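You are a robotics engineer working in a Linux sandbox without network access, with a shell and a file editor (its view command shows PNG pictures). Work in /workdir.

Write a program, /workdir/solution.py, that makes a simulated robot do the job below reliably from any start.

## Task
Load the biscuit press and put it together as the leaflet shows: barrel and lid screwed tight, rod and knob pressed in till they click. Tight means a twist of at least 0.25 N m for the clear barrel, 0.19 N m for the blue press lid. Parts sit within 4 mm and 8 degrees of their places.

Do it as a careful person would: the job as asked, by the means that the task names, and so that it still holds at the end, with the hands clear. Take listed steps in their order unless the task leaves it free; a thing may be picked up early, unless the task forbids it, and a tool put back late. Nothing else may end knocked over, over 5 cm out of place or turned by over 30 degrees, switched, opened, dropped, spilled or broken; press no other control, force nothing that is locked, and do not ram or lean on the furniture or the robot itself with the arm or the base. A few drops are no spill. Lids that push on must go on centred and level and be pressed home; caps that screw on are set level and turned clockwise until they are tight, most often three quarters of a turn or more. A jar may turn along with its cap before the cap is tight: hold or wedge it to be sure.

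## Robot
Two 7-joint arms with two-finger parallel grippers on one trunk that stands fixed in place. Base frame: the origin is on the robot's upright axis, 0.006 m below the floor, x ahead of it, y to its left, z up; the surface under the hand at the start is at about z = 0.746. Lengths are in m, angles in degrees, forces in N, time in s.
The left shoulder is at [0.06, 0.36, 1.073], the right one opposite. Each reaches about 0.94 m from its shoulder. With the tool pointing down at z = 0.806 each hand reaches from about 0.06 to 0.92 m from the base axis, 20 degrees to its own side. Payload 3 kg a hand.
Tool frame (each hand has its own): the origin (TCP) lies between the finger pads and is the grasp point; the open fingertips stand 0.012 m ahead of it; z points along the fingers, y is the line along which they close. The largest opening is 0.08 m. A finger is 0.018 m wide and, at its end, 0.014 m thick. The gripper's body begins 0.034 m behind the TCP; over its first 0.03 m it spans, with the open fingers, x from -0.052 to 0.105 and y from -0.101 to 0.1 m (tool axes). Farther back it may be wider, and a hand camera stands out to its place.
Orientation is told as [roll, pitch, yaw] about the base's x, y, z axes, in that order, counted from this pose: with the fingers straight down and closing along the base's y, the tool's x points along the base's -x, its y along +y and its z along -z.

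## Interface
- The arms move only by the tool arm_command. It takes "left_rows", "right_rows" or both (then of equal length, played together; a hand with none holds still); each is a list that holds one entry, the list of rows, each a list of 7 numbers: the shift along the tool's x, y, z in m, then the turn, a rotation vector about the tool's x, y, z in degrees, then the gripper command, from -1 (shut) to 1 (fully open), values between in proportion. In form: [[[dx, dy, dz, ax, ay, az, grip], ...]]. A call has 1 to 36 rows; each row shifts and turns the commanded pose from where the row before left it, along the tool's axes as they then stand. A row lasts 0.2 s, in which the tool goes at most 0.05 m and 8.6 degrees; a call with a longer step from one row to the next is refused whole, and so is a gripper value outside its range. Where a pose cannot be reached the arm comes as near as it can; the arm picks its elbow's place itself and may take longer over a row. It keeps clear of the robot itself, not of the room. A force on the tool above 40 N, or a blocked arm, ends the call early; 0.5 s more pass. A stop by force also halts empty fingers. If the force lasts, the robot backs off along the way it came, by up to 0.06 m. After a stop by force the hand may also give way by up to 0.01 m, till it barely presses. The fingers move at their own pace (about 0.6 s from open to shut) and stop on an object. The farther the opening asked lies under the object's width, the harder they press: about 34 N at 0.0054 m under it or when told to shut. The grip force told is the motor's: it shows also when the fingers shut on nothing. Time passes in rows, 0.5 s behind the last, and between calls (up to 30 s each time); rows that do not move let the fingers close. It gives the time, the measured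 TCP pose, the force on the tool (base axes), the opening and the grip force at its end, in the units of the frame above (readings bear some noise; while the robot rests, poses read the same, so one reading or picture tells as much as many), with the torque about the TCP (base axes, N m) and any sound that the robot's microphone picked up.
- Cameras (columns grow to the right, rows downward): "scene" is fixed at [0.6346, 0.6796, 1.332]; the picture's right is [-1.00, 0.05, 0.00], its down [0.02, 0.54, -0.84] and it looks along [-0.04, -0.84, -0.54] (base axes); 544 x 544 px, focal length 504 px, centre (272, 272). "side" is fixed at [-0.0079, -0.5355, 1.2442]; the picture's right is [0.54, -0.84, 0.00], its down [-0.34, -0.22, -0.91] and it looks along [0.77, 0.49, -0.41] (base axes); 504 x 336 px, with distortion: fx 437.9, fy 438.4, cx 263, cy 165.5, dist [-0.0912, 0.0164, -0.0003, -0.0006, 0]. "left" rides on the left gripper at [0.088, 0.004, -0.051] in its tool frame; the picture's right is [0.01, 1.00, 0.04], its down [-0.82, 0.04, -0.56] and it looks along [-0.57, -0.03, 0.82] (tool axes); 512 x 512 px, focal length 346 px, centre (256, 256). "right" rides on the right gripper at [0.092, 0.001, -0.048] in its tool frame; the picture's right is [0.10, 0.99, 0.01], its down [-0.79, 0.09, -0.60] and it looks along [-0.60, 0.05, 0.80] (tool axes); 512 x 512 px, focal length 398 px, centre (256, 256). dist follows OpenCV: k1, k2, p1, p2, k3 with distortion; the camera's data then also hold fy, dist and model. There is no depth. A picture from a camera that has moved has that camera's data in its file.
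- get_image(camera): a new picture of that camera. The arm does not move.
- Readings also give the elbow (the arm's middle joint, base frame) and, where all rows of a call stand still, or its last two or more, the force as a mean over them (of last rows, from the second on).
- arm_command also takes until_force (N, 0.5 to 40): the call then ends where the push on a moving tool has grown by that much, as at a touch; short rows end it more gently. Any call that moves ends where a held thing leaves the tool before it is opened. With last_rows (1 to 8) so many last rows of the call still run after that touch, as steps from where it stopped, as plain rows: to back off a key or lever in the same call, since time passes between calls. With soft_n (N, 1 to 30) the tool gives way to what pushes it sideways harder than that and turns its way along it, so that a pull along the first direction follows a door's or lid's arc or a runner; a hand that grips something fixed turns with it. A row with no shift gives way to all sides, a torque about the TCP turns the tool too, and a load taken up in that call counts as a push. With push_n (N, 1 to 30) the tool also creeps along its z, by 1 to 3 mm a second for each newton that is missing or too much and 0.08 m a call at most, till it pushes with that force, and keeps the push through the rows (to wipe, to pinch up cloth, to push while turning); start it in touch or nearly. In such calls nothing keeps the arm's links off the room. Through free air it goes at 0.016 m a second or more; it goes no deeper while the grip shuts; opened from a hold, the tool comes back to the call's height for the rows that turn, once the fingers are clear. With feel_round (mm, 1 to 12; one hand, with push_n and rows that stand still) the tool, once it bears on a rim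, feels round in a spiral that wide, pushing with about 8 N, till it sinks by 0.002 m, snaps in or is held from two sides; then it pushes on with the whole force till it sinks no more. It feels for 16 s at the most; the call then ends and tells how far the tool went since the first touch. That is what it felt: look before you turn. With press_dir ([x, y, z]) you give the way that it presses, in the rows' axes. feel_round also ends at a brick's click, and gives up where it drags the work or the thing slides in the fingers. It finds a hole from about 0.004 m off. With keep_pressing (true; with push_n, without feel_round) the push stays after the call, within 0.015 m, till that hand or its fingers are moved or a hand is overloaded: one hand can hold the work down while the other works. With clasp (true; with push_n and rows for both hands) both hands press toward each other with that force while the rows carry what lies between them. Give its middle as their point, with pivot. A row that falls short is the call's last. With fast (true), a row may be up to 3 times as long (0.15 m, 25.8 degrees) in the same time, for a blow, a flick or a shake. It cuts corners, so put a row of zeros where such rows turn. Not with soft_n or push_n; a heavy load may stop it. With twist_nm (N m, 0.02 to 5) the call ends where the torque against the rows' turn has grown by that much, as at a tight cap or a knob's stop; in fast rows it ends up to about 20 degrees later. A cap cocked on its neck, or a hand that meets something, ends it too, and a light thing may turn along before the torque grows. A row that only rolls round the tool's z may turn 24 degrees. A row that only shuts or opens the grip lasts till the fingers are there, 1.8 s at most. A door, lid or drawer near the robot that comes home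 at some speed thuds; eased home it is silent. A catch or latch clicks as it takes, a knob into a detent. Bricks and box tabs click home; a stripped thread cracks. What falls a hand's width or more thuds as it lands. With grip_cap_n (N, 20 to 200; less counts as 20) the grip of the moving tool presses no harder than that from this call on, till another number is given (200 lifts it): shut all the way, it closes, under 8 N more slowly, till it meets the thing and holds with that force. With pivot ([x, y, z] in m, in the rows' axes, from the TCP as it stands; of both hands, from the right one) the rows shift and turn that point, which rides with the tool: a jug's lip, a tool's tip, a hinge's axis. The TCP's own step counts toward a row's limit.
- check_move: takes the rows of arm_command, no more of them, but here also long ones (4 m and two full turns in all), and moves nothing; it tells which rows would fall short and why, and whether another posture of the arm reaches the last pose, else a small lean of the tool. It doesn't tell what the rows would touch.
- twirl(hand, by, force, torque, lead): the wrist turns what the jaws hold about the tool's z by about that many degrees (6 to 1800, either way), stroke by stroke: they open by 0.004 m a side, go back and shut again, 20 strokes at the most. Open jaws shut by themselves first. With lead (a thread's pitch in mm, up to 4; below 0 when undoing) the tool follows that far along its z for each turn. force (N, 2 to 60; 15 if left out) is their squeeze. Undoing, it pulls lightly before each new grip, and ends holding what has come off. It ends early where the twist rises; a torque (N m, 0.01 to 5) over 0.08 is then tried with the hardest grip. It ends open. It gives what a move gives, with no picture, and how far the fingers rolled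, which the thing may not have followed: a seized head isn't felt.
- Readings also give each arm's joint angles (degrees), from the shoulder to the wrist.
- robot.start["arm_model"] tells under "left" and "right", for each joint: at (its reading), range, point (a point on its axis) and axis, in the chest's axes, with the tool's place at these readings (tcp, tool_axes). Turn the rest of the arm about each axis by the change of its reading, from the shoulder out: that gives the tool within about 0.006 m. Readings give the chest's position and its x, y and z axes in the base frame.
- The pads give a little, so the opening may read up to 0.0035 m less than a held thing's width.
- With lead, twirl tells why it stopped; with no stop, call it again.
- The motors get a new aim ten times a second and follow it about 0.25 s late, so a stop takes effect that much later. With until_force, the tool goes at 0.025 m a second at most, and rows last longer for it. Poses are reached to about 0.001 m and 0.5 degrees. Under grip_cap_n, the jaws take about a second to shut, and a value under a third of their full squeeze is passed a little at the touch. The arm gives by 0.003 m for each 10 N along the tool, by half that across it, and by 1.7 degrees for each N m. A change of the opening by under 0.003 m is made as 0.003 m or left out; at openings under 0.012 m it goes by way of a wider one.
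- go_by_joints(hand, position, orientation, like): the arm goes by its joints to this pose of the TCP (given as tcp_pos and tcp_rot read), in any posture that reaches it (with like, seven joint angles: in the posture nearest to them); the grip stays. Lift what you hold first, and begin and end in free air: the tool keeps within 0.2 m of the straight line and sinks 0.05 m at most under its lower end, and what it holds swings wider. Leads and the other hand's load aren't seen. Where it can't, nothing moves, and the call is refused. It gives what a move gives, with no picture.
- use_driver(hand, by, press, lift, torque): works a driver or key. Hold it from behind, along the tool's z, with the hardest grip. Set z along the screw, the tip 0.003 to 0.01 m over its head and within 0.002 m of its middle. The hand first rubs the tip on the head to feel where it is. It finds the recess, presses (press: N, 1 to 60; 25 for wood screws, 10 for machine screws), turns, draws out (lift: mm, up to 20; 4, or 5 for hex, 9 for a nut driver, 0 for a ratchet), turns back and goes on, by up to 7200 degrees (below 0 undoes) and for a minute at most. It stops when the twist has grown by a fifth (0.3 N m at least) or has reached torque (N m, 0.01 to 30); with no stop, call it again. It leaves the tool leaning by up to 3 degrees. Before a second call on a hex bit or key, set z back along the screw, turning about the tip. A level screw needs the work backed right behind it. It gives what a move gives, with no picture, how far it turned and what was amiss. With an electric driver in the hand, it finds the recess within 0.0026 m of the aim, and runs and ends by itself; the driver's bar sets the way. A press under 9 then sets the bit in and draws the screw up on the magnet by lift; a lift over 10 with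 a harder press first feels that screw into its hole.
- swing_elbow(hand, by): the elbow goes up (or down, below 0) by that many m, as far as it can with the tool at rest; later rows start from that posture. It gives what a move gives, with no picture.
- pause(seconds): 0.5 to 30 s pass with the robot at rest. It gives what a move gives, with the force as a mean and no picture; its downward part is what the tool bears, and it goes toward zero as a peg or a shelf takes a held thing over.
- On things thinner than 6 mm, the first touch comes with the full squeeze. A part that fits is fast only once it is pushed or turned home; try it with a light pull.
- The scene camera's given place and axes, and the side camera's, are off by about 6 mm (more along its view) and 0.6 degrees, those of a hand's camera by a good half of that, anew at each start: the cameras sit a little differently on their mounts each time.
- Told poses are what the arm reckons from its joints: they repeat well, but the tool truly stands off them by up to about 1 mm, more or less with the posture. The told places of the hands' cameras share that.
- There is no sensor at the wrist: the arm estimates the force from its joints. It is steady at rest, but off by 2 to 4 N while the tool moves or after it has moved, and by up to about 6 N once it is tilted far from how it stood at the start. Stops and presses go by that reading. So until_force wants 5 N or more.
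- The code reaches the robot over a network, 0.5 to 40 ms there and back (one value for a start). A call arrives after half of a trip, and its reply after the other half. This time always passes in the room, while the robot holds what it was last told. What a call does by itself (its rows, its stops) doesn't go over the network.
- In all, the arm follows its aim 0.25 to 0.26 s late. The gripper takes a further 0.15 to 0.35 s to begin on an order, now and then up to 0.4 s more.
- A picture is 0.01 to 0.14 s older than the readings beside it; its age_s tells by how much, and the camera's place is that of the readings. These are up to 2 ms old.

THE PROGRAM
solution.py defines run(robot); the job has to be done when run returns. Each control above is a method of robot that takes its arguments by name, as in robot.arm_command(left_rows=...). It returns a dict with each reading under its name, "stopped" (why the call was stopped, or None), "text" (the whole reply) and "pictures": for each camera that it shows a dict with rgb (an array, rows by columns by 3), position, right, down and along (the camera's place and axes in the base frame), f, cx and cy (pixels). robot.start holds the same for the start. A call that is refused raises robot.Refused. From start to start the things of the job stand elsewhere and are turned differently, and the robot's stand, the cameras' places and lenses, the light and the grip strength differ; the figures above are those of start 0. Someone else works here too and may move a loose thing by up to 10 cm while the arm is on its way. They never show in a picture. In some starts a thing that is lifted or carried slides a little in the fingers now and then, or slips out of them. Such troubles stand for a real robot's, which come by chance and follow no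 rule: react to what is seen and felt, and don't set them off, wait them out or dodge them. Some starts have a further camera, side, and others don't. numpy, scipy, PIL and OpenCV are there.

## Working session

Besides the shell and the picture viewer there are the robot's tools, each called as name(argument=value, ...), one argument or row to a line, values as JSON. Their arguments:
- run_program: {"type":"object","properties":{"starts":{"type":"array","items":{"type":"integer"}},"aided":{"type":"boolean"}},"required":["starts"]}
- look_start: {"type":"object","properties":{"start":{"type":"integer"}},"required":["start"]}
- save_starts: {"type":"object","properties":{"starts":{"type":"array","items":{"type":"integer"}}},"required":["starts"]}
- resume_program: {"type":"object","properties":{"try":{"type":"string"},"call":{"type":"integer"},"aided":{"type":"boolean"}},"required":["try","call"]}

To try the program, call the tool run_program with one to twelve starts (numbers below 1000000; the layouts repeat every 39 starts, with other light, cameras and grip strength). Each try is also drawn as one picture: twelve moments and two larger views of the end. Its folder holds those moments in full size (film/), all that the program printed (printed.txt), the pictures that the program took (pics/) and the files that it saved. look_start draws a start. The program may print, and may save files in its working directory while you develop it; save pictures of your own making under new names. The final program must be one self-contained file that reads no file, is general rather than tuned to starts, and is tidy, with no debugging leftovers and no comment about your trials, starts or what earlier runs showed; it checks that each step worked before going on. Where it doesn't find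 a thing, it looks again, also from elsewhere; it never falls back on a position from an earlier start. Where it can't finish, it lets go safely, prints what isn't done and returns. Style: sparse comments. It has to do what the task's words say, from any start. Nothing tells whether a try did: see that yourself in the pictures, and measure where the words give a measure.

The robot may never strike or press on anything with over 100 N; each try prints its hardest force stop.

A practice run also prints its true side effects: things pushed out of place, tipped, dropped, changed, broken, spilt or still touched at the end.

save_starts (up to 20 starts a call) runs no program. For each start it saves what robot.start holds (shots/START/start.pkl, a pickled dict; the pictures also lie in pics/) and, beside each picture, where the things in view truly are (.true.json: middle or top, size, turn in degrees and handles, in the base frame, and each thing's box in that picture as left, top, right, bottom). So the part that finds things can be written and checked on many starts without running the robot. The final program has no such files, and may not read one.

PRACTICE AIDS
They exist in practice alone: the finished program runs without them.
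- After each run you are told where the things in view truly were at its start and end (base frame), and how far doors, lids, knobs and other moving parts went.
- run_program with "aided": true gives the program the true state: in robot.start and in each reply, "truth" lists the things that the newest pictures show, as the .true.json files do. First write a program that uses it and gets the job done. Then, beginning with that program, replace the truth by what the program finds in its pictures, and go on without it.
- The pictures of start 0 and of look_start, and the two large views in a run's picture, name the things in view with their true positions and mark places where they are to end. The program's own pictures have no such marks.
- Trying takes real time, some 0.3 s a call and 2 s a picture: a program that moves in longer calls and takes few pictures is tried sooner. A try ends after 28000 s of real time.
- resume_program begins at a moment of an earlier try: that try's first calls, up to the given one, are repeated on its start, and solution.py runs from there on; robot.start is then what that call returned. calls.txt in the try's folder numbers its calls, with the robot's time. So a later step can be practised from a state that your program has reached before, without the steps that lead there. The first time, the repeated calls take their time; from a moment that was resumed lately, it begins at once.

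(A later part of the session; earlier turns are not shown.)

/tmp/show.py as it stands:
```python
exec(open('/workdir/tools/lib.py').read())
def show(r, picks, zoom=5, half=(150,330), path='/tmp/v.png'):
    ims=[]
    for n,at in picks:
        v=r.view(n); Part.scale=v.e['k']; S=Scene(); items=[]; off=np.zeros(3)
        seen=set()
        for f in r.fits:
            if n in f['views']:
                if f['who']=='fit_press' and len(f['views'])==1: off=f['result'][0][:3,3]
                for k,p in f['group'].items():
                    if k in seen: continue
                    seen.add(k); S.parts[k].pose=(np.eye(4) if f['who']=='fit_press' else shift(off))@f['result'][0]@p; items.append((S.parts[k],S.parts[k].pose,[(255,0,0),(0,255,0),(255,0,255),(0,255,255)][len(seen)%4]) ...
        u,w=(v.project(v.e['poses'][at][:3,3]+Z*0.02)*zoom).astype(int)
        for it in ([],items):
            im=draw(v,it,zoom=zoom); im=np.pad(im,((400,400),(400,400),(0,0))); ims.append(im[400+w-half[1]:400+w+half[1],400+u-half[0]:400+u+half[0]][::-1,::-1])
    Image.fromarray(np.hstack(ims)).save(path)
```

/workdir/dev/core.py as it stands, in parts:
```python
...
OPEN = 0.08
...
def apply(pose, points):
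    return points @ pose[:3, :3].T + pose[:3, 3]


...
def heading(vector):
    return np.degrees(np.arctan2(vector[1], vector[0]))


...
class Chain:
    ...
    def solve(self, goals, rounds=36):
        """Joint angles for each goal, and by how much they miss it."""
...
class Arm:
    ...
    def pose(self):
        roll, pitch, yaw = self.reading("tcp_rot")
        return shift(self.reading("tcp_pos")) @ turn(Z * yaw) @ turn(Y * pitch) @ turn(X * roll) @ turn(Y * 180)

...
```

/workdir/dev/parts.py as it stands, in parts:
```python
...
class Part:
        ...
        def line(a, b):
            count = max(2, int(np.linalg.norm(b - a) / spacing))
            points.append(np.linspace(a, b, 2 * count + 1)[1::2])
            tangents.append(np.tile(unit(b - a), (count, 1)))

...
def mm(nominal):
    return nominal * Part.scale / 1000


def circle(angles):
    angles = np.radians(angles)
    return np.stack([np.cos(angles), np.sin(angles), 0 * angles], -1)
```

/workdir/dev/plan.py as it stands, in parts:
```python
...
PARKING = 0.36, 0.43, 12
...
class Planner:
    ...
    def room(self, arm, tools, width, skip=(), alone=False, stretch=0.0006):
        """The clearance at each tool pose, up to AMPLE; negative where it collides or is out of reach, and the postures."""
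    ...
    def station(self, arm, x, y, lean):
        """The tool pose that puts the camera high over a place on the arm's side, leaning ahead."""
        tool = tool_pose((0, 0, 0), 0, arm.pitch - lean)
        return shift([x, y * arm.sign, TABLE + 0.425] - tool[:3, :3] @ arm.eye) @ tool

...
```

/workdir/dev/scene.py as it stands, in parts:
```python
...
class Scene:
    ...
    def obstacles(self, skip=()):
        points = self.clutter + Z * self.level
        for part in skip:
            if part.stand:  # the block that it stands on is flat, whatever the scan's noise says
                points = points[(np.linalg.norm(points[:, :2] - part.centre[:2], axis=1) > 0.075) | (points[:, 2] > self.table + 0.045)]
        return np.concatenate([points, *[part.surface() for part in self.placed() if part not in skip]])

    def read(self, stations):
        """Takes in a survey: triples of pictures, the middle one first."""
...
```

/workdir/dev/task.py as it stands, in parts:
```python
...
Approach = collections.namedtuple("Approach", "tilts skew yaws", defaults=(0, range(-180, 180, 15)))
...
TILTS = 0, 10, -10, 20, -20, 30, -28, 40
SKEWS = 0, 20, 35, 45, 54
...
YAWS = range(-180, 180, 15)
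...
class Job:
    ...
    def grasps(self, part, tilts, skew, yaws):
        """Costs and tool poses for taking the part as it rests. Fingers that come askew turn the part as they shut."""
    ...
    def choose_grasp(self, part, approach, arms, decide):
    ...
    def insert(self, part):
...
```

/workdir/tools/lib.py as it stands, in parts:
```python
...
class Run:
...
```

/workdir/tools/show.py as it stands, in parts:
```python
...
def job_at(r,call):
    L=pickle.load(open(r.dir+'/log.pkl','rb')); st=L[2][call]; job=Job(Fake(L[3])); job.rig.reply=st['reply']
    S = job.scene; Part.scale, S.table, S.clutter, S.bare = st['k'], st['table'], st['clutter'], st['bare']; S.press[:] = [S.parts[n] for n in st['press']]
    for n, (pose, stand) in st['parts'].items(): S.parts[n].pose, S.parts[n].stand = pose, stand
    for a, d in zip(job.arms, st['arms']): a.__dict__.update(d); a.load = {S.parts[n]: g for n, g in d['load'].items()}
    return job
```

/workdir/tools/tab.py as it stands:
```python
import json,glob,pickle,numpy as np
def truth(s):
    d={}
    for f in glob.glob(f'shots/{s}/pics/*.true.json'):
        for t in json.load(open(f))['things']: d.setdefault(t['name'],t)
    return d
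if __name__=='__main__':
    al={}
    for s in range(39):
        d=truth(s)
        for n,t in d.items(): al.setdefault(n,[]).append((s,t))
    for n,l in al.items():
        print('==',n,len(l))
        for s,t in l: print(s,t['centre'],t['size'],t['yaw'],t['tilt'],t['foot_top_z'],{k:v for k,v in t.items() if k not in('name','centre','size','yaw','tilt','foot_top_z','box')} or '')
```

```bash
cd /workdir && cat > /tmp/a.py <<'E'
exec(open('/workdir/tools/show.py').read())
r=Run('070_start197'); job=job_at(r,816)
h=job.parts['handle']; print(h.centre, heading(h.pose[:3,0]), r.log[-1]['T']['handle'])
print({n:np.round(p.centre,3).tolist() for n,p in job.parts.items() if n in('knob','foot')})
arm=job.arms[1]
for skew in SKEWS:
    cosine, sine, _ = circle(skew); span = (mm(22) + 0.018 * sine) / cosine
    G=list(job.grasps(h,(*TILTS,47),skew,YAWS))
    tools=[t for c,t in G]
    j,miss=arm.chain.solve(tools)
    rooms=job.plan.room(arm,tools,min(OPEN,span+0.007),[h])[0]
    i=np.argsort(miss)[:4]
    print(skew, round(span*1000), [(round(miss[q]*1000,1), round(rooms[q]*1000,1), np.round(j[q]).astype(int).tolist()) for q in i[:3]])
E
python3 /tmp/a.py; grep -n "def cloudmap" -A8 tools/lib.py | cut -c1-200
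```

```text
[ 0.869  -0.1383  0.7467] 78.1401816957038 {'name': 'black cross handle', 'centre': [0.869, -0.137, 0.746], 'size': [0.08, 0.021, 0.015], 'yaw': 79.0, 'tilt': 0, 'foot_top_z': [0.739, 0.754], 'call': 1386}
{'foot': [0.433, 0.006, 0.751], 'knob': [0.559, -0.068, 0.748]}
0 21 [(np.float64(0.0), np.float64(-5.0), [-3, 79, 26, 52, 32, 35, 87]), (np.float64(0.0), np.float64(-5.0), [0, 78, 22, 50, 25, 37, 96]), (np.float64(0.0), np.float64(-5.0), [5, 80, 16, 43, 16, 43, 108])]
20 29 [(np.float64(0.0), np.float64(-5.0), [-3, 76, 28, 60, 34, 24, 91]), (np.float64(0.0), np.float64(-5.0), [0, 75, 22, 58, 25, 27, 103]), (np.float64(0.0), np.float64(-5.0), [-3, 79, 26, 52, 32, 35, 87])]
35 38 [(np.float64(0.0), np.float64(-5.0), [7, 73, 12, 58, 9, 27, -42]), (np.float64(0.0), np.float64(-5.0), [-3, 79, 26, 52, 32, 35, 87]), (np.float64(0.0), np.float64(-5.0), [0, 78, 22, 50, 25, 37, 96])]
45 48 [(np.float64(0.0), np.float64(-5.0), [9, 72, 9, 60, 5, 22, -28]), (np.float64(0.0), np.float64(-5.0), [-3, 79, 26, 52, 32, 35, 87]), (np.float64(0.0), np.float64(-5.0), [0, 78, 22, 50, 25, 37, 96])]
54 61 [(np.float64(0.0), np.float64(-5.0), [11, 71, 7, 63, 0, 16, -193]), (np.float64(0.0), np.float64(-3.4), [8, 72, 11, 68, -1, 1, -196]), (np.float64(0.0), np.float64(-5.0), [12, 71, 6, 62, 1, 20, -13])]
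39:def cloudmap(scene, path, px=1000):
40-    im = np.full((int(1.0 * px), int(1.5 * px), 3), 255, np.uint8)
41-    def uv(p): return int((0.75 - p[1]) * px), int((1.15 - p[0]) * px)
42-    if len(scene.bare):
43-        for c in scene.CELLS[scene.bare]: cv2.circle(im, uv(c), 4, (235, 235, 220), -1)
44-    cl = scene.clutter[np.argsort(scene.clutter[:, 2])]
45-    cols = cv2.applyColorMap(np.uint8(np.clip(cl[:, 2] / 0.1, 0, 1) * 255)[:, None], cv2.COLORMAP_JET)[:, 0, ::-1]
46-    for p, c in zip(cl, cols): cv2.circle(im, uv(p), 2, tuple(map(int, c)), -1)
47-    for part in scene.placed():
```

View /workdir/runs/070_start197/film.png

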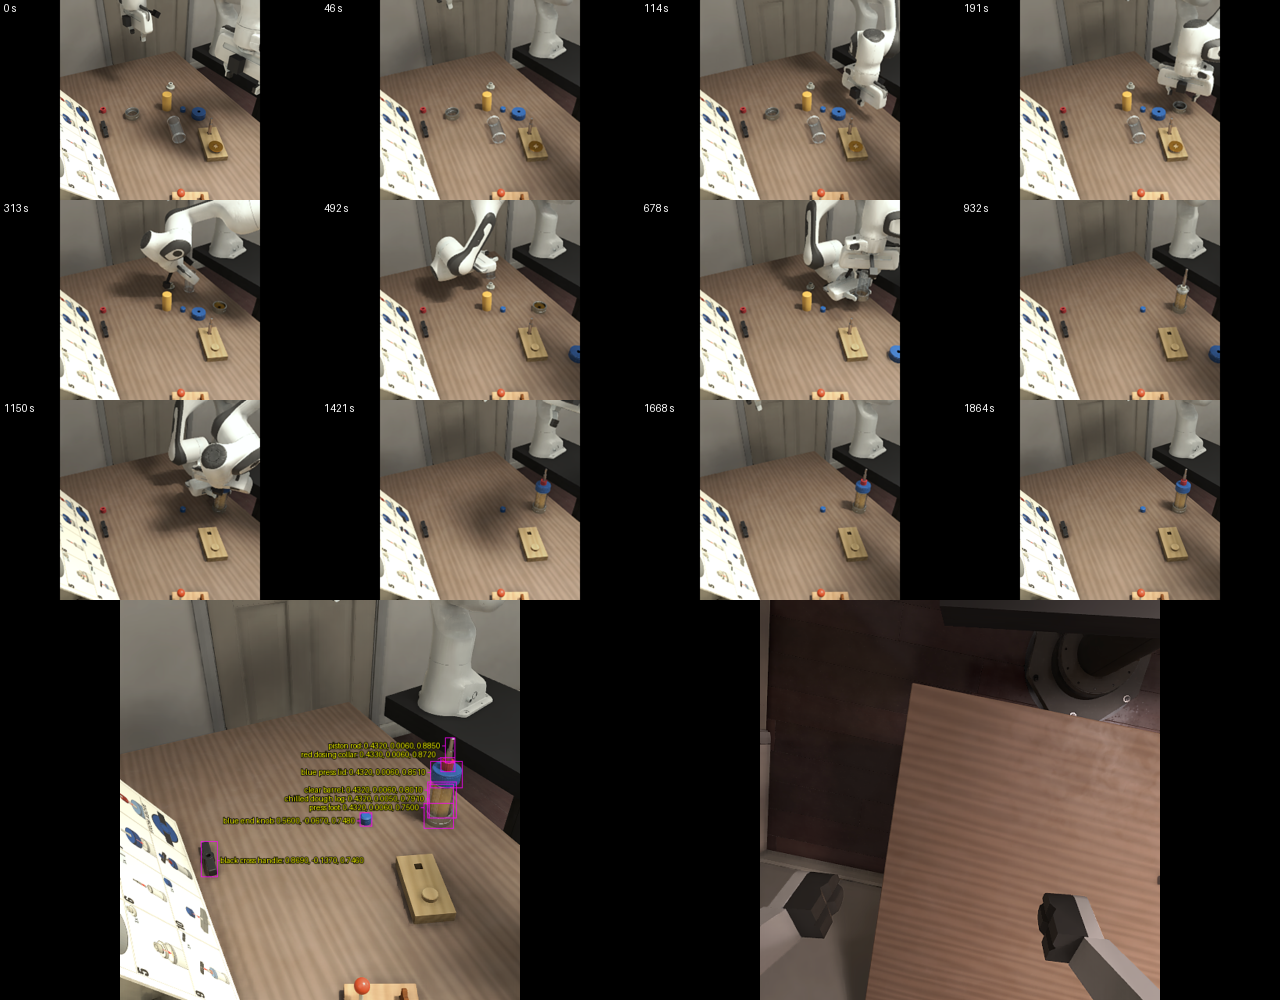

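```bash
cd /workdir && cat > /tmp/a.py <<'E'
exec(open('/workdir/tools/show.py').read())
r=Run('070_start197'); job=job_at(r,816)
h=job.parts['handle']; S=job.scene
pts=S.obstacles([h]); loc=apply(np.linalg.inv(h.pose),pts); loc[:,2]+=0.008
m=(np.abs(loc[:,0])<0.07)&(np.abs(loc[:,1])<0.25)
im=np.full((700,1000,3),255,np.uint8)
for p in loc[m]: cv2.circle(im,(int(500-p[1]*2000),int(650-p[2]*2000)),2,(0,0,0),-1)
cv2.rectangle(im,(500-22,650-32),(522,650),(0,0,255))
for x in range(-250,251,50): cv2.line(im,(500+2*x,650),(500+2*x,660),(0,0,0))
cv2.imwrite('/tmp/a.png',im)
E
python3 /tmp/a.py
```

```text
(no output)
```

View /tmp/a.png

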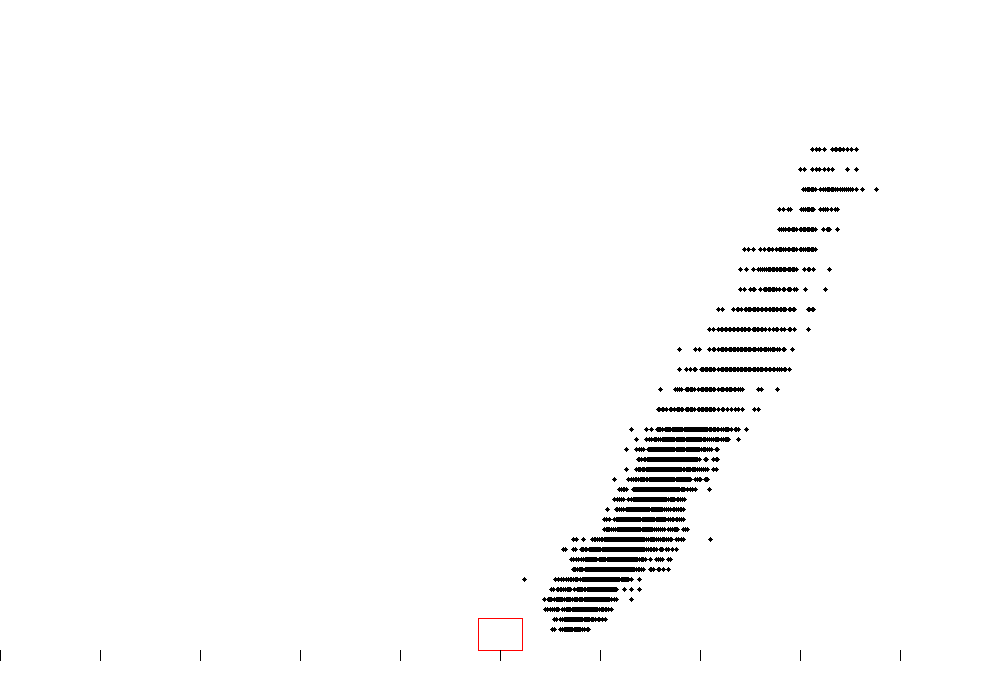

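```bash
cd /workdir && cat dev/parts.py; cat tools/mockall.sh; cat tools/mock.py | head -70 | cut -c1-220
```

```text
# Colour classes: ranges of log(red / green), log(blue / green) and log(brightness / the picture's median).
GREY = (-0.2, 0.2), (-0.25, 0.2), (-0.9, 1.5)
CLEAR = (-0.15, 0.18), (-0.22, 0.15), (-0.6, 0.7)
WHITE = (-0.16, 0.18), (-0.28, 0.15), (-0.15, 1.5)
BLACK = (-0.2, 0.2), (-0.22, 0.2), (-2.5, -0.05)
GOLD = (-0.08, 0.55), (-2.2, -0.25), (-1.4, 1.5)
TAN = (0, 0.45), (-1.3, -0.25), (-0.7, 1.2)
RED = (0.45, 2.2), (-1.2, 0.35), (-1.8, 0.8)
BLUE = (-1.2, -0.08), (0.15, 1), (-1.4, 1)
MIRROR = (-0.2, 0.45), (-0.7, 0.2), (-1, 1.5)

# Nominal shapes in mm, as tubes (inner radius, outer radius, bottom, top); one common scale is measured.
SHAPES = {
    "foot": dict(tubes=[(24.3, 28.65, 12.5, 25), (20, 28.6, 0, 12.5)], colour=GREY),
    "disc": dict(tubes=[(0, 23.45, 0, 2.8)], colour=GOLD, stand=31),
    "barrel": dict(tubes=[(21, 23, 0, 100), (0, 23.8, 0.5, 9), (0, 23.8, 91, 99.5)], colour=CLEAR),
    "dough": dict(tubes=[(0, 19.3, 0, 79.5)], colour=TAN),
    "piston": dict(tubes=[(0, 20.1, 0, 10), (6.3, 10.4, 10, 28)], colour=WHITE),
    "rod": dict(tubes=[(0, 5.9, 0, 65.5), (0, 3.75, 65.5, 92)], colour=MIRROR, stand=4),
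    "lid": dict(tubes=[(6.5, 27.8, 21.8, 25.8), (21, 28.7, 10, 21.8), (24.3, 28.7, 0, 10)], colour=BLUE),
    "collar": dict(tubes=[(6.5, 11.65, 0, 17.8)], colour=RED),
    "handle": dict(tubes=[(4.5, 10.7, 0, 15.8)], colour=BLACK, bar=(41.7, 8, 7)),
    "knob": dict(tubes=[(0, 11.65, 10, 18.7), (4, 11.65, 0, 10)], colour=BLUE),
}


class Part:
    """A part of the press. Its pose is that of its middle, with z along its axis."""

    scale = 1.0

    def __init__(self, name, tubes, colour, stand=0, bar=None):
        self.name, self.colour, self.stand, self.bar = name, colour, stand, bar
        self.tubes = np.array(tubes, float)
        self.tubes[:, 2:] -= self.tubes[:, 3].max() / 2
        self.reversible = name in ("disc", "barrel", "dough", "collar", "handle")
        self.one_sided = name in ("foot", "piston", "lid", "knob")
        self.pose = None

    @property
    def centre(self):
        return self.pose[:3, 3].copy()

    @property
    def length(self):
        return mm(2 * self.tubes[:, 3].max())

    @property
    def radius(self):
        return mm(self.tubes[:, 1].max())

    @property
    def lying(self):
        return abs(self.pose[2, 2]) < 0.7

    @property
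    def directed(self):
        """Whether it matters how the part is turned on the table."""
        return self.lying or bool(self.bar)

    def faces(self):
        """For each face that the part can rest on, the usual one first, the ways it may be turned."""
        yaws = [turn(Z * yaw) for yaw in range(0, 180 if self.reversible else 360, 10)]
        upright, lying = yaws if self.bar else yaws[:1], [yaw @ turn(X * 90) for yaw in yaws]
        faces = {"barrel": [lying, upright], "disc": [upright]}.get(self.name, [upright, lying])
        return faces + [[turn(X * 180)]] * self.one_sided

    def holds(self, local, margin):
        """Which points (nominal mm, in the part's frame) lie in the part grown by the margin."""
        spread, height = np.hypot(local[..., 0], local[..., 1]), local[..., 2]
        inside = (np.abs(local) < np.add(self.bar, margin)).all(-1) if self.bar else False
        for inner, outer, bottom, top in self.tubes + np.array([-1, 1, -1, 1]) * margin:
            inside = inside | (spread > inner) & (spread < outer) & (height > bottom) & (height < top)
        return inside

    def gaps(self, points, pose):
        """How far the points lie outside the part's bounds."""
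        x, y, z = np.abs(apply(np.linalg.inv(pose), points)).T
        spread = np.hypot((x - mm(self.bar[0] - 7)).clip(0) if self.bar else x, y)
        return np.hypot((spread - self.radius).clip(0), (z - self.length / 2).clip(0))

    def hides(self, points, eye, pose, margin=-0.25):
        local, eye = (apply(np.linalg.inv(pose), p) / mm(1) for p in (points, eye))
        steps = np.linspace(0.8, 10, 40)[:, None, None] ** 2
        return self.holds(local + unit(eye - local) * steps, margin).any(0)

    def outline(self, pose, eye, spacing):
        """Points and directions of the edges that show from the eye."""
        toward = apply(np.linalg.inv(pose), eye) / mm(1)
        points, tangents = [], []

        def line(a, b):
            count = max(2, int(np.linalg.norm(b - a) / spacing))
            points.append(np.linspace(a, b, 2 * count + 1)[1::2])
            tangents.append(np.tile(unit(b - a), (count, 1)))

        rims = [rim for tube in self.tubes for rim in itertools.product(tube[:2], tube[2:])]
        for radius, height in rims:
            if radius and rims.count((radius, height)) == 1:  # flush joints do not show
                spokes = circle(np.linspace(0, 360, max(12, int(6.3 * radius / spacing)), endpoint=False))
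                points.append(radius * spokes + Z * height)
                tangents.append(np.cross(Z, spokes))
        for inner, outer, bottom, top in self.tubes:
            spread = np.hypot(*toward[:2])
            for radius in (outer, inner * (self.colour is CLEAR)):
                if 0 < radius < spread:
                    for side in circle(heading(toward) + np.degrees(np.arccos(radius / spread)) * np.array([-1, 1])):
                        line(radius * side + Z * bottom, radius * side + Z * top)
        if self.bar:
            box = corners(np.negative(self.bar), self.bar)
            for a, b in itertools.combinations(box, 2):
                if (a != b).sum() == 1:
                    line(a, b)
        points, tangents = apply(pose, mm(np.concatenate(points))), np.concatenate(tangents) @ pose[:3, :3].T
        shown = np.linalg.norm(np.cross(tangents, unit(eye - points)), axis=1) > 0.3
        if self.colour is not CLEAR:
            shown &= ~self.hides(points, eye, pose)
        return points[shown], tangents[shown]

    def surface(self, pose=None):
        """Points spread over the outside."""
        points = [corners(np.negative(self.bar), self.bar) * [share, 1, 1] for share in np.linspace(0.3, 1, 5) if self.bar]
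        for _, outer, bottom, top in self.tubes:
            rim = outer * circle(np.linspace(0, 360, int(outer) + 4, endpoint=False))
            points += [rim + Z * height for height in np.linspace(bottom, top, int((top - bottom) / 9) + 2)]
        return apply(self.pose if pose is None else pose, mm(np.concatenate(points)))

    def bulk(self):
        """Points spread over the outside and through the inside."""
        return np.concatenate([self.centre + share * (self.surface() - self.centre) for share in (1, 0.6, 0.2)])

    def patch(self, pose):
        """Points that show the part's colour."""
        inner, outer, bottom, top = self.tubes[0]
        if self.bar or abs(pose[2, 2]) < 0.7:
            return apply(pose, mm(np.linspace(-0.7, 0.7, 12)[:, None] * (X * self.bar[0] if self.bar else Z * self.tubes[:, 3].max())))
        height = (top + bottom) / 2 + np.sign(pose[2, 2]) * max(0, (top - bottom) / 2 - 3)
        return apply(pose, mm(circle(np.arange(0, 360, 30)) * max(0.7 * outer, (inner + outer) / 2) + Z * height))


def mm(nominal):
    return nominal * Part.scale / 1000


def circle(angles):
    angles = np.radians(angles)
    return np.stack([np.cos(angles), np.sin(angles), 0 * angles], -1)


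export OMP_NUM_THREADS=1; python3 -W ignore tools/mock.py $(seq 0 2 38) > /tmp/a.txt 2>&1 & python3 -W ignore tools/mock.py $(seq 1 2 38) > /tmp/b.txt 2>&1; wait; cat /tmp/a.txt /tmp/b.txt | sort -n > /tmp/mock.txt; grep -E 'FAIL|screw-|Error' /tmp/mock.txt | sed 's/<[^>]*>//g; s/  */ /g' | cut -c1-230
"""Kinematic dry run of the planner on the true layouts."""
import pickle,sys,time,traceback; sys.path.insert(0,'tools')
from tab import truth
for f in 'core parts view find scene plan task main'.split(): exec(compile(open(f'dev/{f}.py').read(),f'dev/{f}.py','exec'))
cv2.setNumThreads(1)
class Mock:
    def __init__(s,st):
        s.start=st; s.r={k:v for k,v in st.items() if k not in('pictures',)}; s.r['stopped']=None; s.t=0; s.calls=0; s.pics=0; s.w={}
        s.p={h:tool_pose(st[h+'_tcp_pos']) for h in('left','right')}
    def get_image(s,camera): s.pics+=1; return s.start
    def arm_command(s,**a):
        h='left' if 'left_rows' in a else 'right'; s.calls+=1; s.t+=.5
        assert 1<=len(a[h+'_rows'][0])<=36
        for r in a[h+'_rows'][0]:
            assert np.linalg.norm(r[:3])<=.05 and np.linalg.norm(r[3:6])<=(24 if np.abs(r[:5]).max()<1e-6 else 8.6),r
            s.p[h]=s.p[h]@shift(r[:3])@turn(r[3:6]); s.t+=.2
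        s.r=dict(s.r); s.r[h+'_tcp_pos']=s.p[h][:3,3]; s.r[h+'_tcp_rot']=Rotation.from_matrix((s.p[h]@turn(Y*180))[:3,:3]).as_euler('xyz',degrees=True)
        s.r[h+'_gripper_width']=max((r[6]+1)*.04,s.w.get(h,0)); s.r[h+'_finger_force']=5; s.r['heard']='snap'
        if (r[6]+1)*.04>s.w.get(h,0)+.002: s.w[h]=0
        return s.r
def short(n): return 'dough' if 'dough' in n else n.split()[-1]
def read(S,stations):
    S.table=zt; Part.scale=k; pts=[np.zeros((0,3))]
    for n,t in TT.items():
        if short(n) in SHAPES and 'biscuit' not in n:
            S.parts[short(n)].pose=shift(t['centre'])@turn(Z*t['yaw'])@(turn(Y*90) if short(n)=='barrel' else np.eye(4)); continue
        a,b,c=t['size']; g=np.stack(np.meshgrid(np.arange(-a/2,a/2+.004,.007),np.arange(-b/2,b/2+.004,.007),[0.]),-1).reshape(-1,3); P=shift([*t['centre'][:2],0])@turn(Z*t['yaw'])
        g[:,2]=t['foot_top_z'][1]-zt
        if 'leaflet' in n: g[:,2]=np.minimum(c,(g[:,1]*np.sign(P[0,1])+b/2)*1.96)
        if max(a,b)<.6: pts.append(apply(P,g))
    S.clutter=np.concatenate(pts); C=np.array([t['centre'] for t in TT.values()]); nn=min(circle(np.arange(-18,19.)),key=lambda n:np.ptp(C@n)); S.bare=(S.CELLS@nn>(C@nn).min()-.2)&(abs(S.CELLS[:,1])<.6)
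Scene.read=read
Arm.relax=lambda s:None
fit=lambda *a,**k: Fit(np.eye(4),0,np.zeros(6),1,1)
settle=lambda part,views,pose,*a,**k: (1,pose)
_l=Arm.lower
def lower(a,goal):
    who=traceback.extract_stack()[-2]
    if who.name=='try_lid': goal=raised(goal,.008 if '0.006' in who.line else .005 if st%4<2 else .011)
    return _l(a,goal)
Arm.lower=lower
Job.touch_table=lambda s,spot:None
Job.fit_disc=lambda s:(s.add('disc'),s.disc_rise())
_v=Planner.watch
def vantage(s,arm,point,bearing):
    _v(s,arm,point,bearing); t=arm.pose; e=apply(t,arm.eye)-point; sw=round((heading(e)-bearing+180)%360-180); r=round(100*np.hypot(*e[:2])); sl=round(np.degrees(np.arctan2(e[2],np.hypot(*e[:2])))); out.append('<'+(f's{s
Planner.watch=vantage
_g=Job.grip
def grip(s,arm,part,width=None,gently=False): M.w[arm.side]=mm(width or FITTINGS[part.name].width); return _g(s,arm,part,width)
Job.grip=grip
def screw(s,arm,part,middle,span,turned=0,holder=None):
    r=s.plan.room(arm,[turn(Z*a,part.centre)@middle for a in np.linspace(-span/2,span/2,9)],OPEN,s.press)[0]; out.append(f'screw{r.min()*1000:.0f}'); arm.move(turn(Z*-span/2,part.centre)@middle); grip(s,arm,part); return
Job.screw=screw
_p=Job.pick
def pick(s,part,*a):
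    arm=_p(s,part,*a); t=np.degrees(np.arcsin(-arm.pose[2,0]*-1)); r=s.plan.room(arm,raised(arm.pose,-.03),arm.width+.008,[part])[0][0]
    out.append(f"{part.name[:3]}{arm.side[0].upper()}{'' if abs(t)<1 else round(t)}"+(f'({r*1000:.0f})' if r<.004 else '')); return arm
Job.pick=pick
_t=Planner.travel
def travel(s,arm,goal,opening=None):
    try: _t(s,arm,goal,opening)
    except Cramped:
        e=lambda p:np.round([*p[:3,3]*1000,*Rotation.from_matrix((p@turn(Y*180))[:3,:3]).as_euler('xyz',degrees=True)]).astype(int)
        print('   ',st,arm.side,e(arm.pose),e(goal),''.join('!' if r<-.5 else 'x' if r<=0 else '.' for r in s.room(arm,[arm.pose,*s.route(arm,goal,max(arm.pose[2,3],goal[2,3])+.15,True,.15)],max(arm.width,arm.opening),st
Planner.travel=travel
for st in map(int,sys.argv[1:]):
    TT=truth(st); zt=TT['press foot']['foot_top_z'][0] if 'press foot' in TT else TT['blue press lid']['foot_top_z'][0]; k=TT['clear barrel']['size'][2]/.1
    M=Mock(pickle.load(open(f'shots/{st}/start.pkl','rb'))); job=Job(M); out=[]; t0=time.time()
    for name,step in job.steps():
        try: step()
```

```bash
cd /workdir && sed 's/<[^>]*>//g; s/  */ /g' /tmp/mock.txt | grep -E '^ ?[0-9]+ ' | grep -vE 'left|right' | sed 's/screw[0-9]* //g' | cut -c1-210
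```

```text
0 [0.48 0. ] fooR-20 disL barL-25 lidL43 barR47 barR45 barR douL pisR rodL lidR lidR43 colR hanR knoL10 | 1022s 622c 159p cpu27
1 [0.46 0.04] fooR-10(4) disL barR45(4) lidR43(3) barR47(4) barR45 barR(4) douL-10(4) pisL-10(3) rodL lidR43(4) colR(4) hanR-20(4) hanR10 knoR | 1019s 621c 159p cpu26
2 [0.43 0.01] fooR(3) disL barL44(3) lidL43(1) barR douR(4) pisR(4) rodL lidL43 colR(3) hanR30(3) knoR10 | 952s 585c 153p cpu29
3 [ 0.45 -0.02] fooR disL barL-15(4) lidR-20(2) lidL43 barR douL pisR(4) rodL lidL43 colR(4) hanL-10(4) knoR | 980s 595c 155p cpu36
4 [0.48 0. ] fooR disL barL-25 lidR43 barR47 barR45 barR douR pisR-10 rodL lidR43(4) colR(4) hanR(4) knoL-20 | 982s 606c 157p cpu29
5 [0.48 0. ] fooL(3) disL barR45(4) lidR(4) lidL43 barR47 barR45 barR douL(4) pisL(4) rodL lidL43 colR-10(4) hanR(4) knoL10 | 1004s 619c 159p cpu36
6 [0.48 0. ] fooL-10(4) disL barL45 lidL43 barR douL pisL rodL lidL43 colR hanL10 knoL(4) | 935s 583c 153p cpu30
7 [0.48 0. ] fooR10 disL barR-25 lidR(4) lidR43 barL douL pisR(4) rodR lidR43 colR(4) hanR(4) knoR | 957s 595c 155p cpu31
8 [0.38 0.1 ] fooR(4) disL barL45 lidR43 barR47 barR45 barR douL pisL10 rodL lidR43 colR hanL(4) knoL(4) | 983s 604c 157p cpu139
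9 [0.42 0. ] fooL(4) disL barL-15 lidR43 barR47 barR45 barR douL pisR rodL lidR43 colR-10 hanR knoR40 | 986s 607c 157p cpu238
10 [0.5 0. ] fooR disL barL lidR lidL43 barR douL-10 pisR rodR lidL43 colR hanR knoL-20 | 951s 595c 155p cpu253
11 [ 0.47 -0.03] fooL disL barL45 lidL43 barL douL pisR(4) rodL lidL43 colL hanL knoR20 | 950s 582c 153p cpu221
12 [0.48 0. ] fooR disR barR45 lidR43 barR47 barL-25 barL douR pisR rodR lidR43 colR-10 hanR knoR | 996s 609c 157p cpu95
13 [0.49 0. ] fooL disL barL45 lidL43 barR47(4) barR45 barR(4) douL pisR rodL lidR43 colL hanR knoL | 984s 608c 157p cpu35
14 [ 0.47 -0.01] fooR(4) disL barR lidR43 barL douL pisR rodL lidR43(4) colR40 hanR(1) hanR knoR20(4) | 961s 595c 155p cpu38
15 [0.49 0. ] fooR(4) disR barR-25(4) lidR43 barL(4) douR(4) pisR rodR lidR43(4) colR-10(4) hanR(4) knoR | 948s 582c 153p cpu34
16 [ 0.47 -0.04] fooL disL barL-25 lidL43 barL47 barL(4) barL douL pisR rodL lidL43 colL hanL20 knoL-10 | 1010s 608c 157p cpu41
17 [0.46 0.02] fooR40(4) disL barL-14(4) lidL43 barR47 barR45 barR douL(4) pisR rodR lidL43 colR(4) hanR(4) knoR | 999s 607c 157p cpu38
18 [0.33 0.04] fooL(4) disL barR45 lidR43(3) barR douR(3) pisR(3) rodL lidR43 colR(4) hanR(4) knoR30(3) | 952s 582c 153p cpu46
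19 [ 0.47 -0.01] fooR disL barL-25 lidL43 barL douL pisL10 rodL lidL43 colL hanL knoL | 935s 582c 153p cpu35
20 [ 0.43 -0.06] fooR disL barL(3) lidR43(4) barL47 barL barL douR pisR(4) rodL lidR43 colL-20(4) hanR(4) knoR10(3) | 995s 603c 157p cpu53
21 [0.47 0.01] fooR-10 disR barR-25 lidR43(4) barL47 barL45 barL douR(4) pisR(4) rodR lidR43 colR hanR knoR | 988s 607c 157p cpu44
22 [0.48 0. ] fooR(4) disL barL-15 lidR43 barL douL-20 pisL rodL lidR43 colR hanR10 knoL-20(4) | 947s 581c 153p cpu37
23 [ 0.47 -0.02] fooL disL barL45 lidL43 barL douL pisL(4) rodL lidL43(4) colR10 hanL knoL | 953s 581c 153p cpu36
24 [0.48 0. ] fooR(4) disL barL45 lidL43 barL47 barL45 barL douR pisR rodL lidL43 colL hanL20 knoR-28 | 993s 607c 157p cpu33
25 [0.48 0. ] fooL(3) disL barL(4) lidL43 barR47 barR45 barR douL pisL10(4) rodL lidL43 colL(4) hanL(4) knoL(3) | 985s 608c 157p cpu39
26 [ 0.41 -0.02] fooL disL barL-25 lidR lidL43 barR douL pisR(4) rodL lidL43(4) colR hanR knoL | 958s 593c 155p cpu58
27 [0.48 0. ] fooL disL barR45 lidR lidL43 barR douL pisR rodL lidL43 colL-10 hanR-20 knoR | 968s 595c 155p cpu58
28 [0.48 0. ] fooL(3) disL barR-25(4) lidR43 barR47 barR45 barR douL-10 pisR(4) rodL lidR43 colL(4) hanR(4) knoR(3) | 968s 606c 157p cpu33
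29 [ 0.49 -0.01] fooL(4) disL barL-15 lidL43 barR47 barR45 barR douL10 pisL rodL lidR43(4) colL hanL knoR | 987s 606c 157p cpu39
30 [0.48 0. ] fooR disL barR lidR43 barR douL pisR(4) rodL lidR43 colR(4) hanR-10 knoR | 951s 583c 153p cpu44
31 [0.48 0. ] fooL disL barL(4) lidL43(4) barR douL(4) pisL(4) rodL lidR43(4) colL10 hanR knoL | 934s 580c 153p cpu47
32 [0.48 0. ] fooR(4) disL barL43 lidR43 barR47 barR43 barR douL pisR(4) rodL lidR43 colR hanR10(3) knoR-10(4) | 984s 606c 157p cpu92
33 [0.47 0.03] fooR10 disL barR lidR43 barR47 barR45 barR douL pisR rodR lidR43 colR-20 hanR knoR(4) | 988s 606c 157p cpu88
34 [0.48 0. ] fooR disL barR-15 lidR lidR43 barL douL pisR(4) rodR lidR43 colR hanR30 knoR-10 | 962s 596c 155p cpu67
35 [0.48 0. ] fooL disL barR45 lidR lidR43 barR douL pisR rodL lidR43 colR hanL knoL-20 | 960s 595c 155p cpu61
36 [ 0.46 -0.06] fooL disL barL lidR lidR43 barR47 barR44 barR douL pisR rodL lidR43 colL hanL knoL-20 | 1011s 619c 159p cpu50
37 [0.48 0. ] fooR disR barR(4) lidR43(4) barL47 barL45 barL douR pisR(4) rodR lidR43 colR hanR knoR | 1002s 610c 157p cpu49
38 [0.5 0. ] fooL disL barL45(4) lidL43 barL douL pisL(4) rodL lidL43 colR10 hanL-10 knoR | 935s 579c 153p cpu27
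```

```bash
cd /workdir && cat > /tmp/a.py <<'E'
import sys; sys.path.insert(0,'tools')
from tab import truth
import numpy as np
for n,t in truth(2).items():
    if 'leaf' in n or 'handle' in n: print(n,t['centre'],t['size'],t['yaw'])
for st in range(39):
    TT=truth(st); out=[]
    L=[t for n,t in TT.items() if 'leaflet' in n]
    for t in L:
        a=np.radians(t['yaw']); R=np.array([[np.cos(a),np.sin(a)],[-np.sin(a),np.cos(a)]])
        for n,u in TT.items():
            if n.split()[-1] in 'foot log piston collar handle barrel lid knob'.split():
                l=R@(np.array(u['centre'][:2])-t['centre'][:2]); g=np.linalg.norm((np.abs(l)-np.array(t['size'][:2])/2).clip(0))
                if g<0.09: out.append(f"{n.split()[-1]} {g*1000:.0f}"+(f" {(u['yaw']-t['yaw']+90)%180-90:.0f}deg" if n.split()[-1] in('handle','barrel') else ''))
    print(st,len(L),out)
E
python3 /tmp/a.py | awk '{printf "%s | ", $0} END{print ""}'
```

```text
black cross handle [0.868, -0.137, 0.746] [0.08, 0.021, 0.015] 78.0 | 0 0 [] | 1 0 [] | 2 0 [] | 3 0 [] | 4 0 [] | 5 0 [] | 6 0 [] | 7 0 [] | 8 0 [] | 9 0 [] | 10 0 [] | 11 1 ['log 64'] | 12 0 [] | 13 0 [] | 14 0 [] | 15 0 [] | 16 0 [] | 17 0 [] | 18 1 [] | 19 0 [] | 20 0 [] | 21 0 [] | 22 0 [] | 23 0 [] | 24 0 [] | 25 0 [] | 26 0 [] | 27 0 [] | 28 0 [] | 29 0 [] | 30 0 [] | 31 0 [] | 32 0 [] | 33 0 [] | 34 0 [] | 35 0 [] | 36 0 [] | 37 0 [] | 38 0 [] | 
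```

```bash
cd /workdir && tail -8 tools/mock.py | cut -c1-260; cat > tools/takes.py <<'E'
"""Which parts can be taken, given the first surveys' real clouds."""
import sys,glob,time
exec(open('/workdir/tools/show.py').read())
for d in sys.argv[1:]:
    try:
        r=Run(d); job=job_at(r,109)
    except Exception as e: continue
    out=[]
    for a in job.arms:
        p=job.plan.station(a,*PARKING); job.rig.reply=dict(job.rig.reply); job.rig.reply[a.side+'_tcp_pos']=p[:3,3]+Z*.3
    for n in 'foot disc barrel lid dough piston rod collar handle knob'.split():
        part=job.parts[n]
        if part.pose is None: out.append(n+':none'); continue
        for skew in (SKEWS if part.directed else [0]):
            try: job.choose_grasp(part,Approach((*TILTS,47),skew,range(-180,180,15)),job.arms,job.plan.rank); break
            except Cramped: pass
        else: skew='NO'
        if skew: out.append(f'{n}:{skew}')
        if n not in('foot','lid'): part.pose=None
    print(int(d.split('start')[1])%39,d,*out,flush=True)
E
ls -d runs/0[3-7]*_start1[2-9]? | sed 's/runs.//' | awk -F_start '{a[$2]=$0; if(!($2 in f)) f[$2]=$0} END{for(k in f) print f[k]}' | sort > /tmp/list; wc -l /tmp/list; export OMP_NUM_THREADS=1; (python3 -W ignore tools/takes.py $(awk 'NR%2' /tmp/list) > /tmp/t1 2>&1 & python3 -W ignore tools/takes.py $(awk 'NR%2==0' /tmp/list) > /tmp/t2 2>&1; wait); cat /tmp/t1 /tmp/t2 | sort -n | awk 'NF>2'; cat /tmp/t1 /tmp/t2 | cut -d' ' -f1 | sort -nu | wc -l;  cat /tmp/t1 /tmp/t2 | wc -l
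```

```text
Planner.travel=travel
for st in map(int,sys.argv[1:]):
    TT=truth(st); zt=TT['press foot']['foot_top_z'][0] if 'press foot' in TT else TT['blue press lid']['foot_top_z'][0]; k=TT['clear barrel']['size'][2]/.1
    M=Mock(pickle.load(open(f'shots/{st}/start.pkl','rb'))); job=Job(M); out=[]; t0=time.time()
    for name,step in job.steps():
        try: step()
        except Trouble as e: out.append(f'FAIL[{name}: {e} @{[f.name for f in traceback.extract_tb(e.__traceback__)][-4:-1]}]'); break
    print(st,np.round(job.parts["foot"].centre[:2],2),*out,f'| {M.t:.0f}s {M.calls}c {M.pics}p cpu{time.time()-t0:.0f}',flush=True)
65 /tmp/list
1 053_start157 handle:20
1 070_start196 handle:35
2 053_start158 handle:54
2 070_start197 handle:NO
14 059_start170 handle:20
27 063_start183 handle:35
30 044_start147 rod:54 handle:20
30 063_start186 handle:35
33 046_start150 handle:45
33 063_start189 handle:45
37 047_start154 handle:NO
38
52
```

```bash
cd /workdir && sed -n '/slip on the collar/,$p' runs/070_start195/trace.txt | grep -vE "survey/travel|park/travel|JOINTS|^   side|squeeze" | cut -c1-165
```

```text
STEP 1000 slip on the collar
 > pick 1002 collar  
  . 1003 go/travel r 12 1449 [573.9 -235.7 814.1] [0 0 90] F [0 1 2] Tz -0.1 0.06 w 80.1 0.0  [-5 24 17 131 -16 27 -65]
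  . 1006 locate/circle_round r 6 1452 [574.6 -235.8 814.3] [0 0 0] F [-1 2 1] Tz -0.1 0.05 w 80.1 0.1  
  fit locate collar [1005, 1008] moved [2.7 -5.4 -0.0] rot 0.0 err [0.4 -0.2 -0.7] tilt 0 grow 0.1% score 0.81 0.85
  . 1009 go/travel r 1 1454 [576.5 -241.6 788.0] [-0 0 -0] F [-1 -1 2] Tz 0.08 0.0 w 40.0 0.0  [13 27 -0 130 -1 23 14]
  . 1010 reach/trim r 5 1456 [576.4 -241.3 768.0] [0 -0 -0] F [-2 -2 2] Tz -0.06 0.02 w 40.0 0.2  
  . 1011 grip/jaws r 1 1457 [576.4 -241.4 768.1] [0 -0 -0] F [-2 -2 2] Tz -0.06 0.01 w 23.2 30.9  
  . 1012 pick/nudge r 3 1458 [576.0 -241.4 797.3] [0 -0 -0] F [1 0 1] Tz -0.2 0.01 w 23.2 31.0  
  . 1013 travel/travel r 12 1460 [541.7 -155.3 801.6] [0 -0 49] F [0 -1 -1] Tz -0.12 -0.01 w 0.0 23.9 !! {'stopped': 'stopped in row 8 (right hand): the held thing l
FAILED 1016 slip on the collar Slipped('the collar slipped out of the fingers') ['add', 'insert', 'present', 'go', 'travel', 'travel', 'follow', 'check_load']
 > survey 1023
   presence foot 0.62/1 collar 0.19/13 handle 0.54/7 knob 0.71/2
   spot collar [542 -168 758] z0.0 0 score 0.49 rival 0.11 err [-1 -1 -1] tilt 90
   press err [1.7 -0.2 0.0] score 0.57
STEP 1131 slip on the collar
 > pick 1131 collar  
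  . 1132 go/travel r 12 1574 [547.1 -176.9 816.9] [15 0 37] F [1 1 2] Tz -0.01 -0.14 w 80.1 0.1  [13 24 5 128 21 36 -37]
  . 1135 locate/circle_round r 6 1576 [547.6 -177.9 816.2] [0 -15 127] F [2 0 2] Tz 0.03 -0.17 w 80.1 0.2  
  fit locate collar [1134, 1137] moved [0.4 0.4 0.2] rot -0.4 err [-0.0 0.3 -0.7] tilt 90 grow -0.1% score 0.74 0.75
  . 1138 go/travel r 1 1578 [545.5 -170.6 796.5] [-0 -15 126] F [1 0 0] Tz 0.07 -0.15 w 40.0 0.1  [-1 28 19 129 10 30 -119]
  . 1139 reach/trim r 7 1580 [546.6 -171.2 761.6] [-0 -15 126] F [1 2 1] Tz 0.05 -0.17 w 40.0 0.0  
  . 1140 grip/jaws r 1 1581 [546.5 -171.2 761.6] [-0 -15 126] F [1 2 1] Tz 0.02 -0.16 w 23.2 31.4  
  . 1141 pick/nudge r 3 1582 [545.7 -170.3 791.7] [-0 -15 126] F [1 1 -1] Tz -0.23 -0.21 w 23.2 31.4  
 > set_down 1141 right
  . 1142 go/travel r 22 1588 [498.6 -245.9 821.8] [1 75 46] F [-1 2 1] Tz 0.32 -0.17 w 23.2 31.4  [32 52 -9 90 -17 110 -18]
  . 1143 lower/trim r 17 1592 [498.9 -246.4 790.3] [-1 75 44] F [-2 2 1] Tz 0.51 -0.17 w 23.2 30.9  
  . 1144 release/jaws r 1 1593 [498.8 -246.4 790.4] [-1 75 44] F [-2 2 1] Tz 0.51 -0.18 w 37.2 0.0  
  . 1145 release/nudge r 3 1594 [498.5 -246.0 830.0] [-1 75 44] F [-0 2 1] Tz 0.19 -0.2 w 37.2 0.0  
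 > pick 1146 collar  
  . 1147 go/travel r 12 1601 [504.4 -248.6 814.4] [10 0 90] F [-0 1 3] Tz 0.02 -0.01 w 79.8 0.0  [28 18 -14 138 12 35 -86]
  . 1150 locate/circle_round r 6 1603 [504.4 -248.4 814.6] [-0 10 -0] F [-2 2 1] Tz -0.07 0.0 w 79.8 0.0  
  fit locate collar [1149, 1152] moved [4.0 -13.3 0.1] rot 0.0 err [-14.5 10.9 -3.5] tilt 90 grow 0.1% score 0.00 0.00
 < pick 1152 TROUBLE the collar is not where it was seen
FAILED 1152 slip on the collar Trouble('the collar is not where it was seen') ['add', 'insert', 'take', 'pick', 'locate']
 > survey 1154
   presence foot 0.59/2 collar 0.00/31 handle 0.54/7 knob 0.71/2
   spot collar [518 -272 758] z0.0 0 score 0.40 rival 0.12 err [3 1 -1] tilt 90
   press err [-0.8 -0.2 0.0] score 0.56
STEP 1264 slip on the collar
 > pick 1264 collar  
  . 1265 go/travel r 12 1709 [523.5 -284.6 818.5] [15 -0 36] F [-1 -1 0] Tz -0.13 -0.17 w 79.8 0.1  [10 18 -2 137 25 35 -51]
  . 1268 locate/circle_round r 6 1711 [523.5 -283.8 818.9] [-0 -15 126] F [0 1 1] Tz -0.15 -0.16 w 79.8 0.2  
  fit locate collar [1267, 1270] moved [-0.7 0.6 0.1] rot -2.3 err [-0.5 -0.3 -0.8] tilt 90 grow 0.0% score 0.72 0.73
  . 1271 go/travel r 1 1714 [516.6 -276.8 796.2] [-0 -15 124] F [0 1 0] Tz 0.02 -0.16 w 39.8 0.1  [-3 21 10 138 20 30 -135]
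  . 1272 reach/trim r 7 1716 [517.8 -277.9 761.2] [0 -15 124] F [1 2 1] Tz 0.08 -0.15 w 39.8 0.2  
  . 1273 grip/jaws r 1 1716 [517.8 -277.9 761.2] [0 -15 124] F [0 2 1] Tz 0.07 -0.16 w 23.2 31.0  
  . 1274 pick/nudge r 3 1718 [516.8 -277.8 791.8] [0 -15 124] F [2 1 -0] Tz -0.04 -0.15 w 23.5 30.6  
 > set_down 1274 right
  . 1275 go/travel r 27 1723 [449.4 -249.6 860.6] [27 66 56] F [-1 2 1] Tz 0.31 -0.16 w 0.0 24.3 !! {'stopped': 'stopped in row 23 (right hand): the held thing left 
 < set_down 1278 TROUBLE the collar slipped out of the fingers
FAILED 1278 slip on the collar Slipped('the collar slipped out of the fingers') ['add', 'insert', 'take', 'set_down', 'go', 'travel', 'follow', 'check_load']
 > survey 1285
   presence foot 0.56/1 collar 0.00/121 handle 0.54/7 knob 0.70/2
   spot collar [380 -150 758] z0.0 0 score 0.47 rival 0.14 err [0 -1 -1] tilt 90
   press err [-0.8 -0.2 0.0] score 0.56
STEP 1393 slip on the collar
 > pick 1393 collar  
  . 1394 go/travel r 12 1834 [395.1 -165.0 814.4] [25 0 48] F [0 0 0] Tz 0.15 -0.03 w 79.5 0.1  [44 12 -18 148 45 40 -62]
  . 1397 locate/circle_round r 6 1836 [395.0 -164.6 814.9] [-0 -25 138] F [-1 2 -0] Tz 0.06 -0.07 w 79.5 0.1  
  fit locate collar [1396, 1399] moved [0.3 0.7 0.2] rot 0.5 err [-0.8 -0.1 -0.7] tilt 90 grow 0.1% score 0.60 0.47
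  . 1400 go/travel r 1 1838 [382.6 -152.5 796.7] [0 -25 138] F [-0 2 2] Tz 0.04 -0.07 w 39.5 0.0  [38 14 -9 149 48 36 -153]
  . 1401 reach/trim r 7 1840 [383.5 -153.2 762.3] [0 -25 138] F [-0 2 -0] Tz 0.07 -0.07 w 39.5 0.1  
  . 1402 grip/jaws r 1 1841 [383.5 -153.2 762.2] [0 -25 138] F [-0 2 -0] Tz 0.06 -0.07 w 23.8 31.1  
  . 1403 pick/nudge r 3 1842 [383.9 -153.5 792.4] [0 -25 138] F [0 2 0] Tz 0.03 -0.07 w 23.8 30.9  
 > set_down 1403 right
  . 1404 go/travel r 27 1849 [499.3 -244.2 810.8] [0 65 45] F [-1 0 0] Tz 0.42 -0.09 w 23.2 31.1  [52 53 -32 97 -1 97 -29]
  . 1405 lower/trim r 16 1852 [498.4 -245.3 778.6] [0 65 45] F [-0 0 2] Tz 0.21 -0.08 w 23.2 30.9  
  . 1406 release/jaws r 1 1853 [498.5 -245.3 778.6] [0 65 45] F [-0 0 2] Tz 0.19 -0.08 w 37.2 0.1  
  . 1407 release/nudge r 3 1854 [497.9 -245.5 818.3] [0 65 45] F [-1 0 2] Tz 0.2 -0.08 w 37.2 0.1  
 > pick 1409 collar  
  . 1410 go/travel r 12 1864 [504.0 -247.4 813.2] [10 -0 90] F [1 2 2] Tz 0.13 -0.07 w 80.1 0.1  [7 18 6 138 1 34 -78]
  . 1413 locate/circle_round r 6 1866 [504.0 -247.2 813.9] [0 10 -0] F [0 0 1] Tz 0.08 -0.06 w 80.1 0.2  
  fit locate collar [1412, 1415] moved [10.6 12.0 -0.2] rot 0.0 err [-24.8 -13.1 -3.9] tilt 90 grow 0.1% score 0.04 0.00
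 < pick 1415 TROUBLE the collar is not where it was seen
FAILED 1415 slip on the collar Trouble('the collar is not where it was seen') ['add', 'insert', 'take', 'pick', 'locate']
 > survey 1416
   presence foot 0.61/1 collar 0.00/44 handle 0.54/7 knob 0.71/2
   spot collar [532 -225 758] z0.0 0 score 0.49 rival 0.10 err [1 -2 -1] tilt 90
   press err [1.7 -0.2 0.0] score 0.57
STEP 1524 slip on the collar
 > pick 1524 collar  
  . 1525 go/travel r 18 1963 [542.1 -215.6 819.1] [15 -0 124] F [-1 0 -0] Tz 0.04 -0.03 w 80.1 0.1  [30 24 -12 126 1 45 -107]
  . 1528 locate/circle_round r 6 1966 [541.8 -216.1 818.9] [-0 -15 -145] F [-1 3 1] Tz 0.07 -0.05 w 80.1 0.1  
  fit locate collar [1527, 1530] moved [-0.5 0.8 0.3] rot 0.2 err [-0.2 -0.4 -0.7] tilt 90 grow -0.0% score 0.73 0.76
  . 1531 go/travel r 1 1968 [534.1 -220.7 796.5] [-0 -15 -146] F [-2 -0 1] Tz 0.09 -0.06 w 40.0 0.1  [14 26 3 127 -8 42 -190]
  . 1532 reach/trim r 7 1970 [535.1 -220.7 761.0] [0 -15 -146] F [-2 -1 0] Tz -0.1 -0.06 w 40.0 0.0  
  . 1533 grip/jaws r 1 1971 [535.1 -220.7 760.9] [0 -15 -146] F [-2 -1 0] Tz -0.08 -0.06 w 23.5 31.2  
  . 1534 pick/nudge r 3 1972 [535.1 -220.5 791.4] [0 -15 -146] F [0 0 -0] Tz -0.07 -0.05 w 23.5 31.3  
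 > set_down 1534 right
  . 1535 go/travel r 36 1976 [517.0 -233.2 861.1] [17 -24 138] F [0 2 4] Tz 0.22 0.0 w 0.0 24.0 !! {'stopped': 'stopped in row 15 (right hand): the held thing left t
 < set_down 1538 TROUBLE the collar slipped out of the fingers
FAILED 1538 slip on the collar Slipped('the collar slipped out of the fingers') ['add', 'insert', 'take', 'set_down', 'go', 'travel', 'follow', 'check_load']
 > survey 1545
   presence foot 0.59/2 collar 0.00/1439 handle 0.54/7 knob 0.71/2
   spot collar False False 0 score 0.10 rival 0.07 err [-0.698, 0.007, 0.019] tilt 90
   press err [-0.8 -0.2 0.0] score 0.56
STEP 1656 slip on the collar
FAILED 1656 slip on the collar Trouble('the collar is not to be seen') ['add', 'insert', 'take']
END t 2066 k 1.0243 table 0.7462 cpu 362
SEAT foot [0 0 -0] disc [0 0 0] barrel [0 0 0] dough [1 1 1] piston [0 0 0] rod [0 0 0] lid [0 0 1]
```

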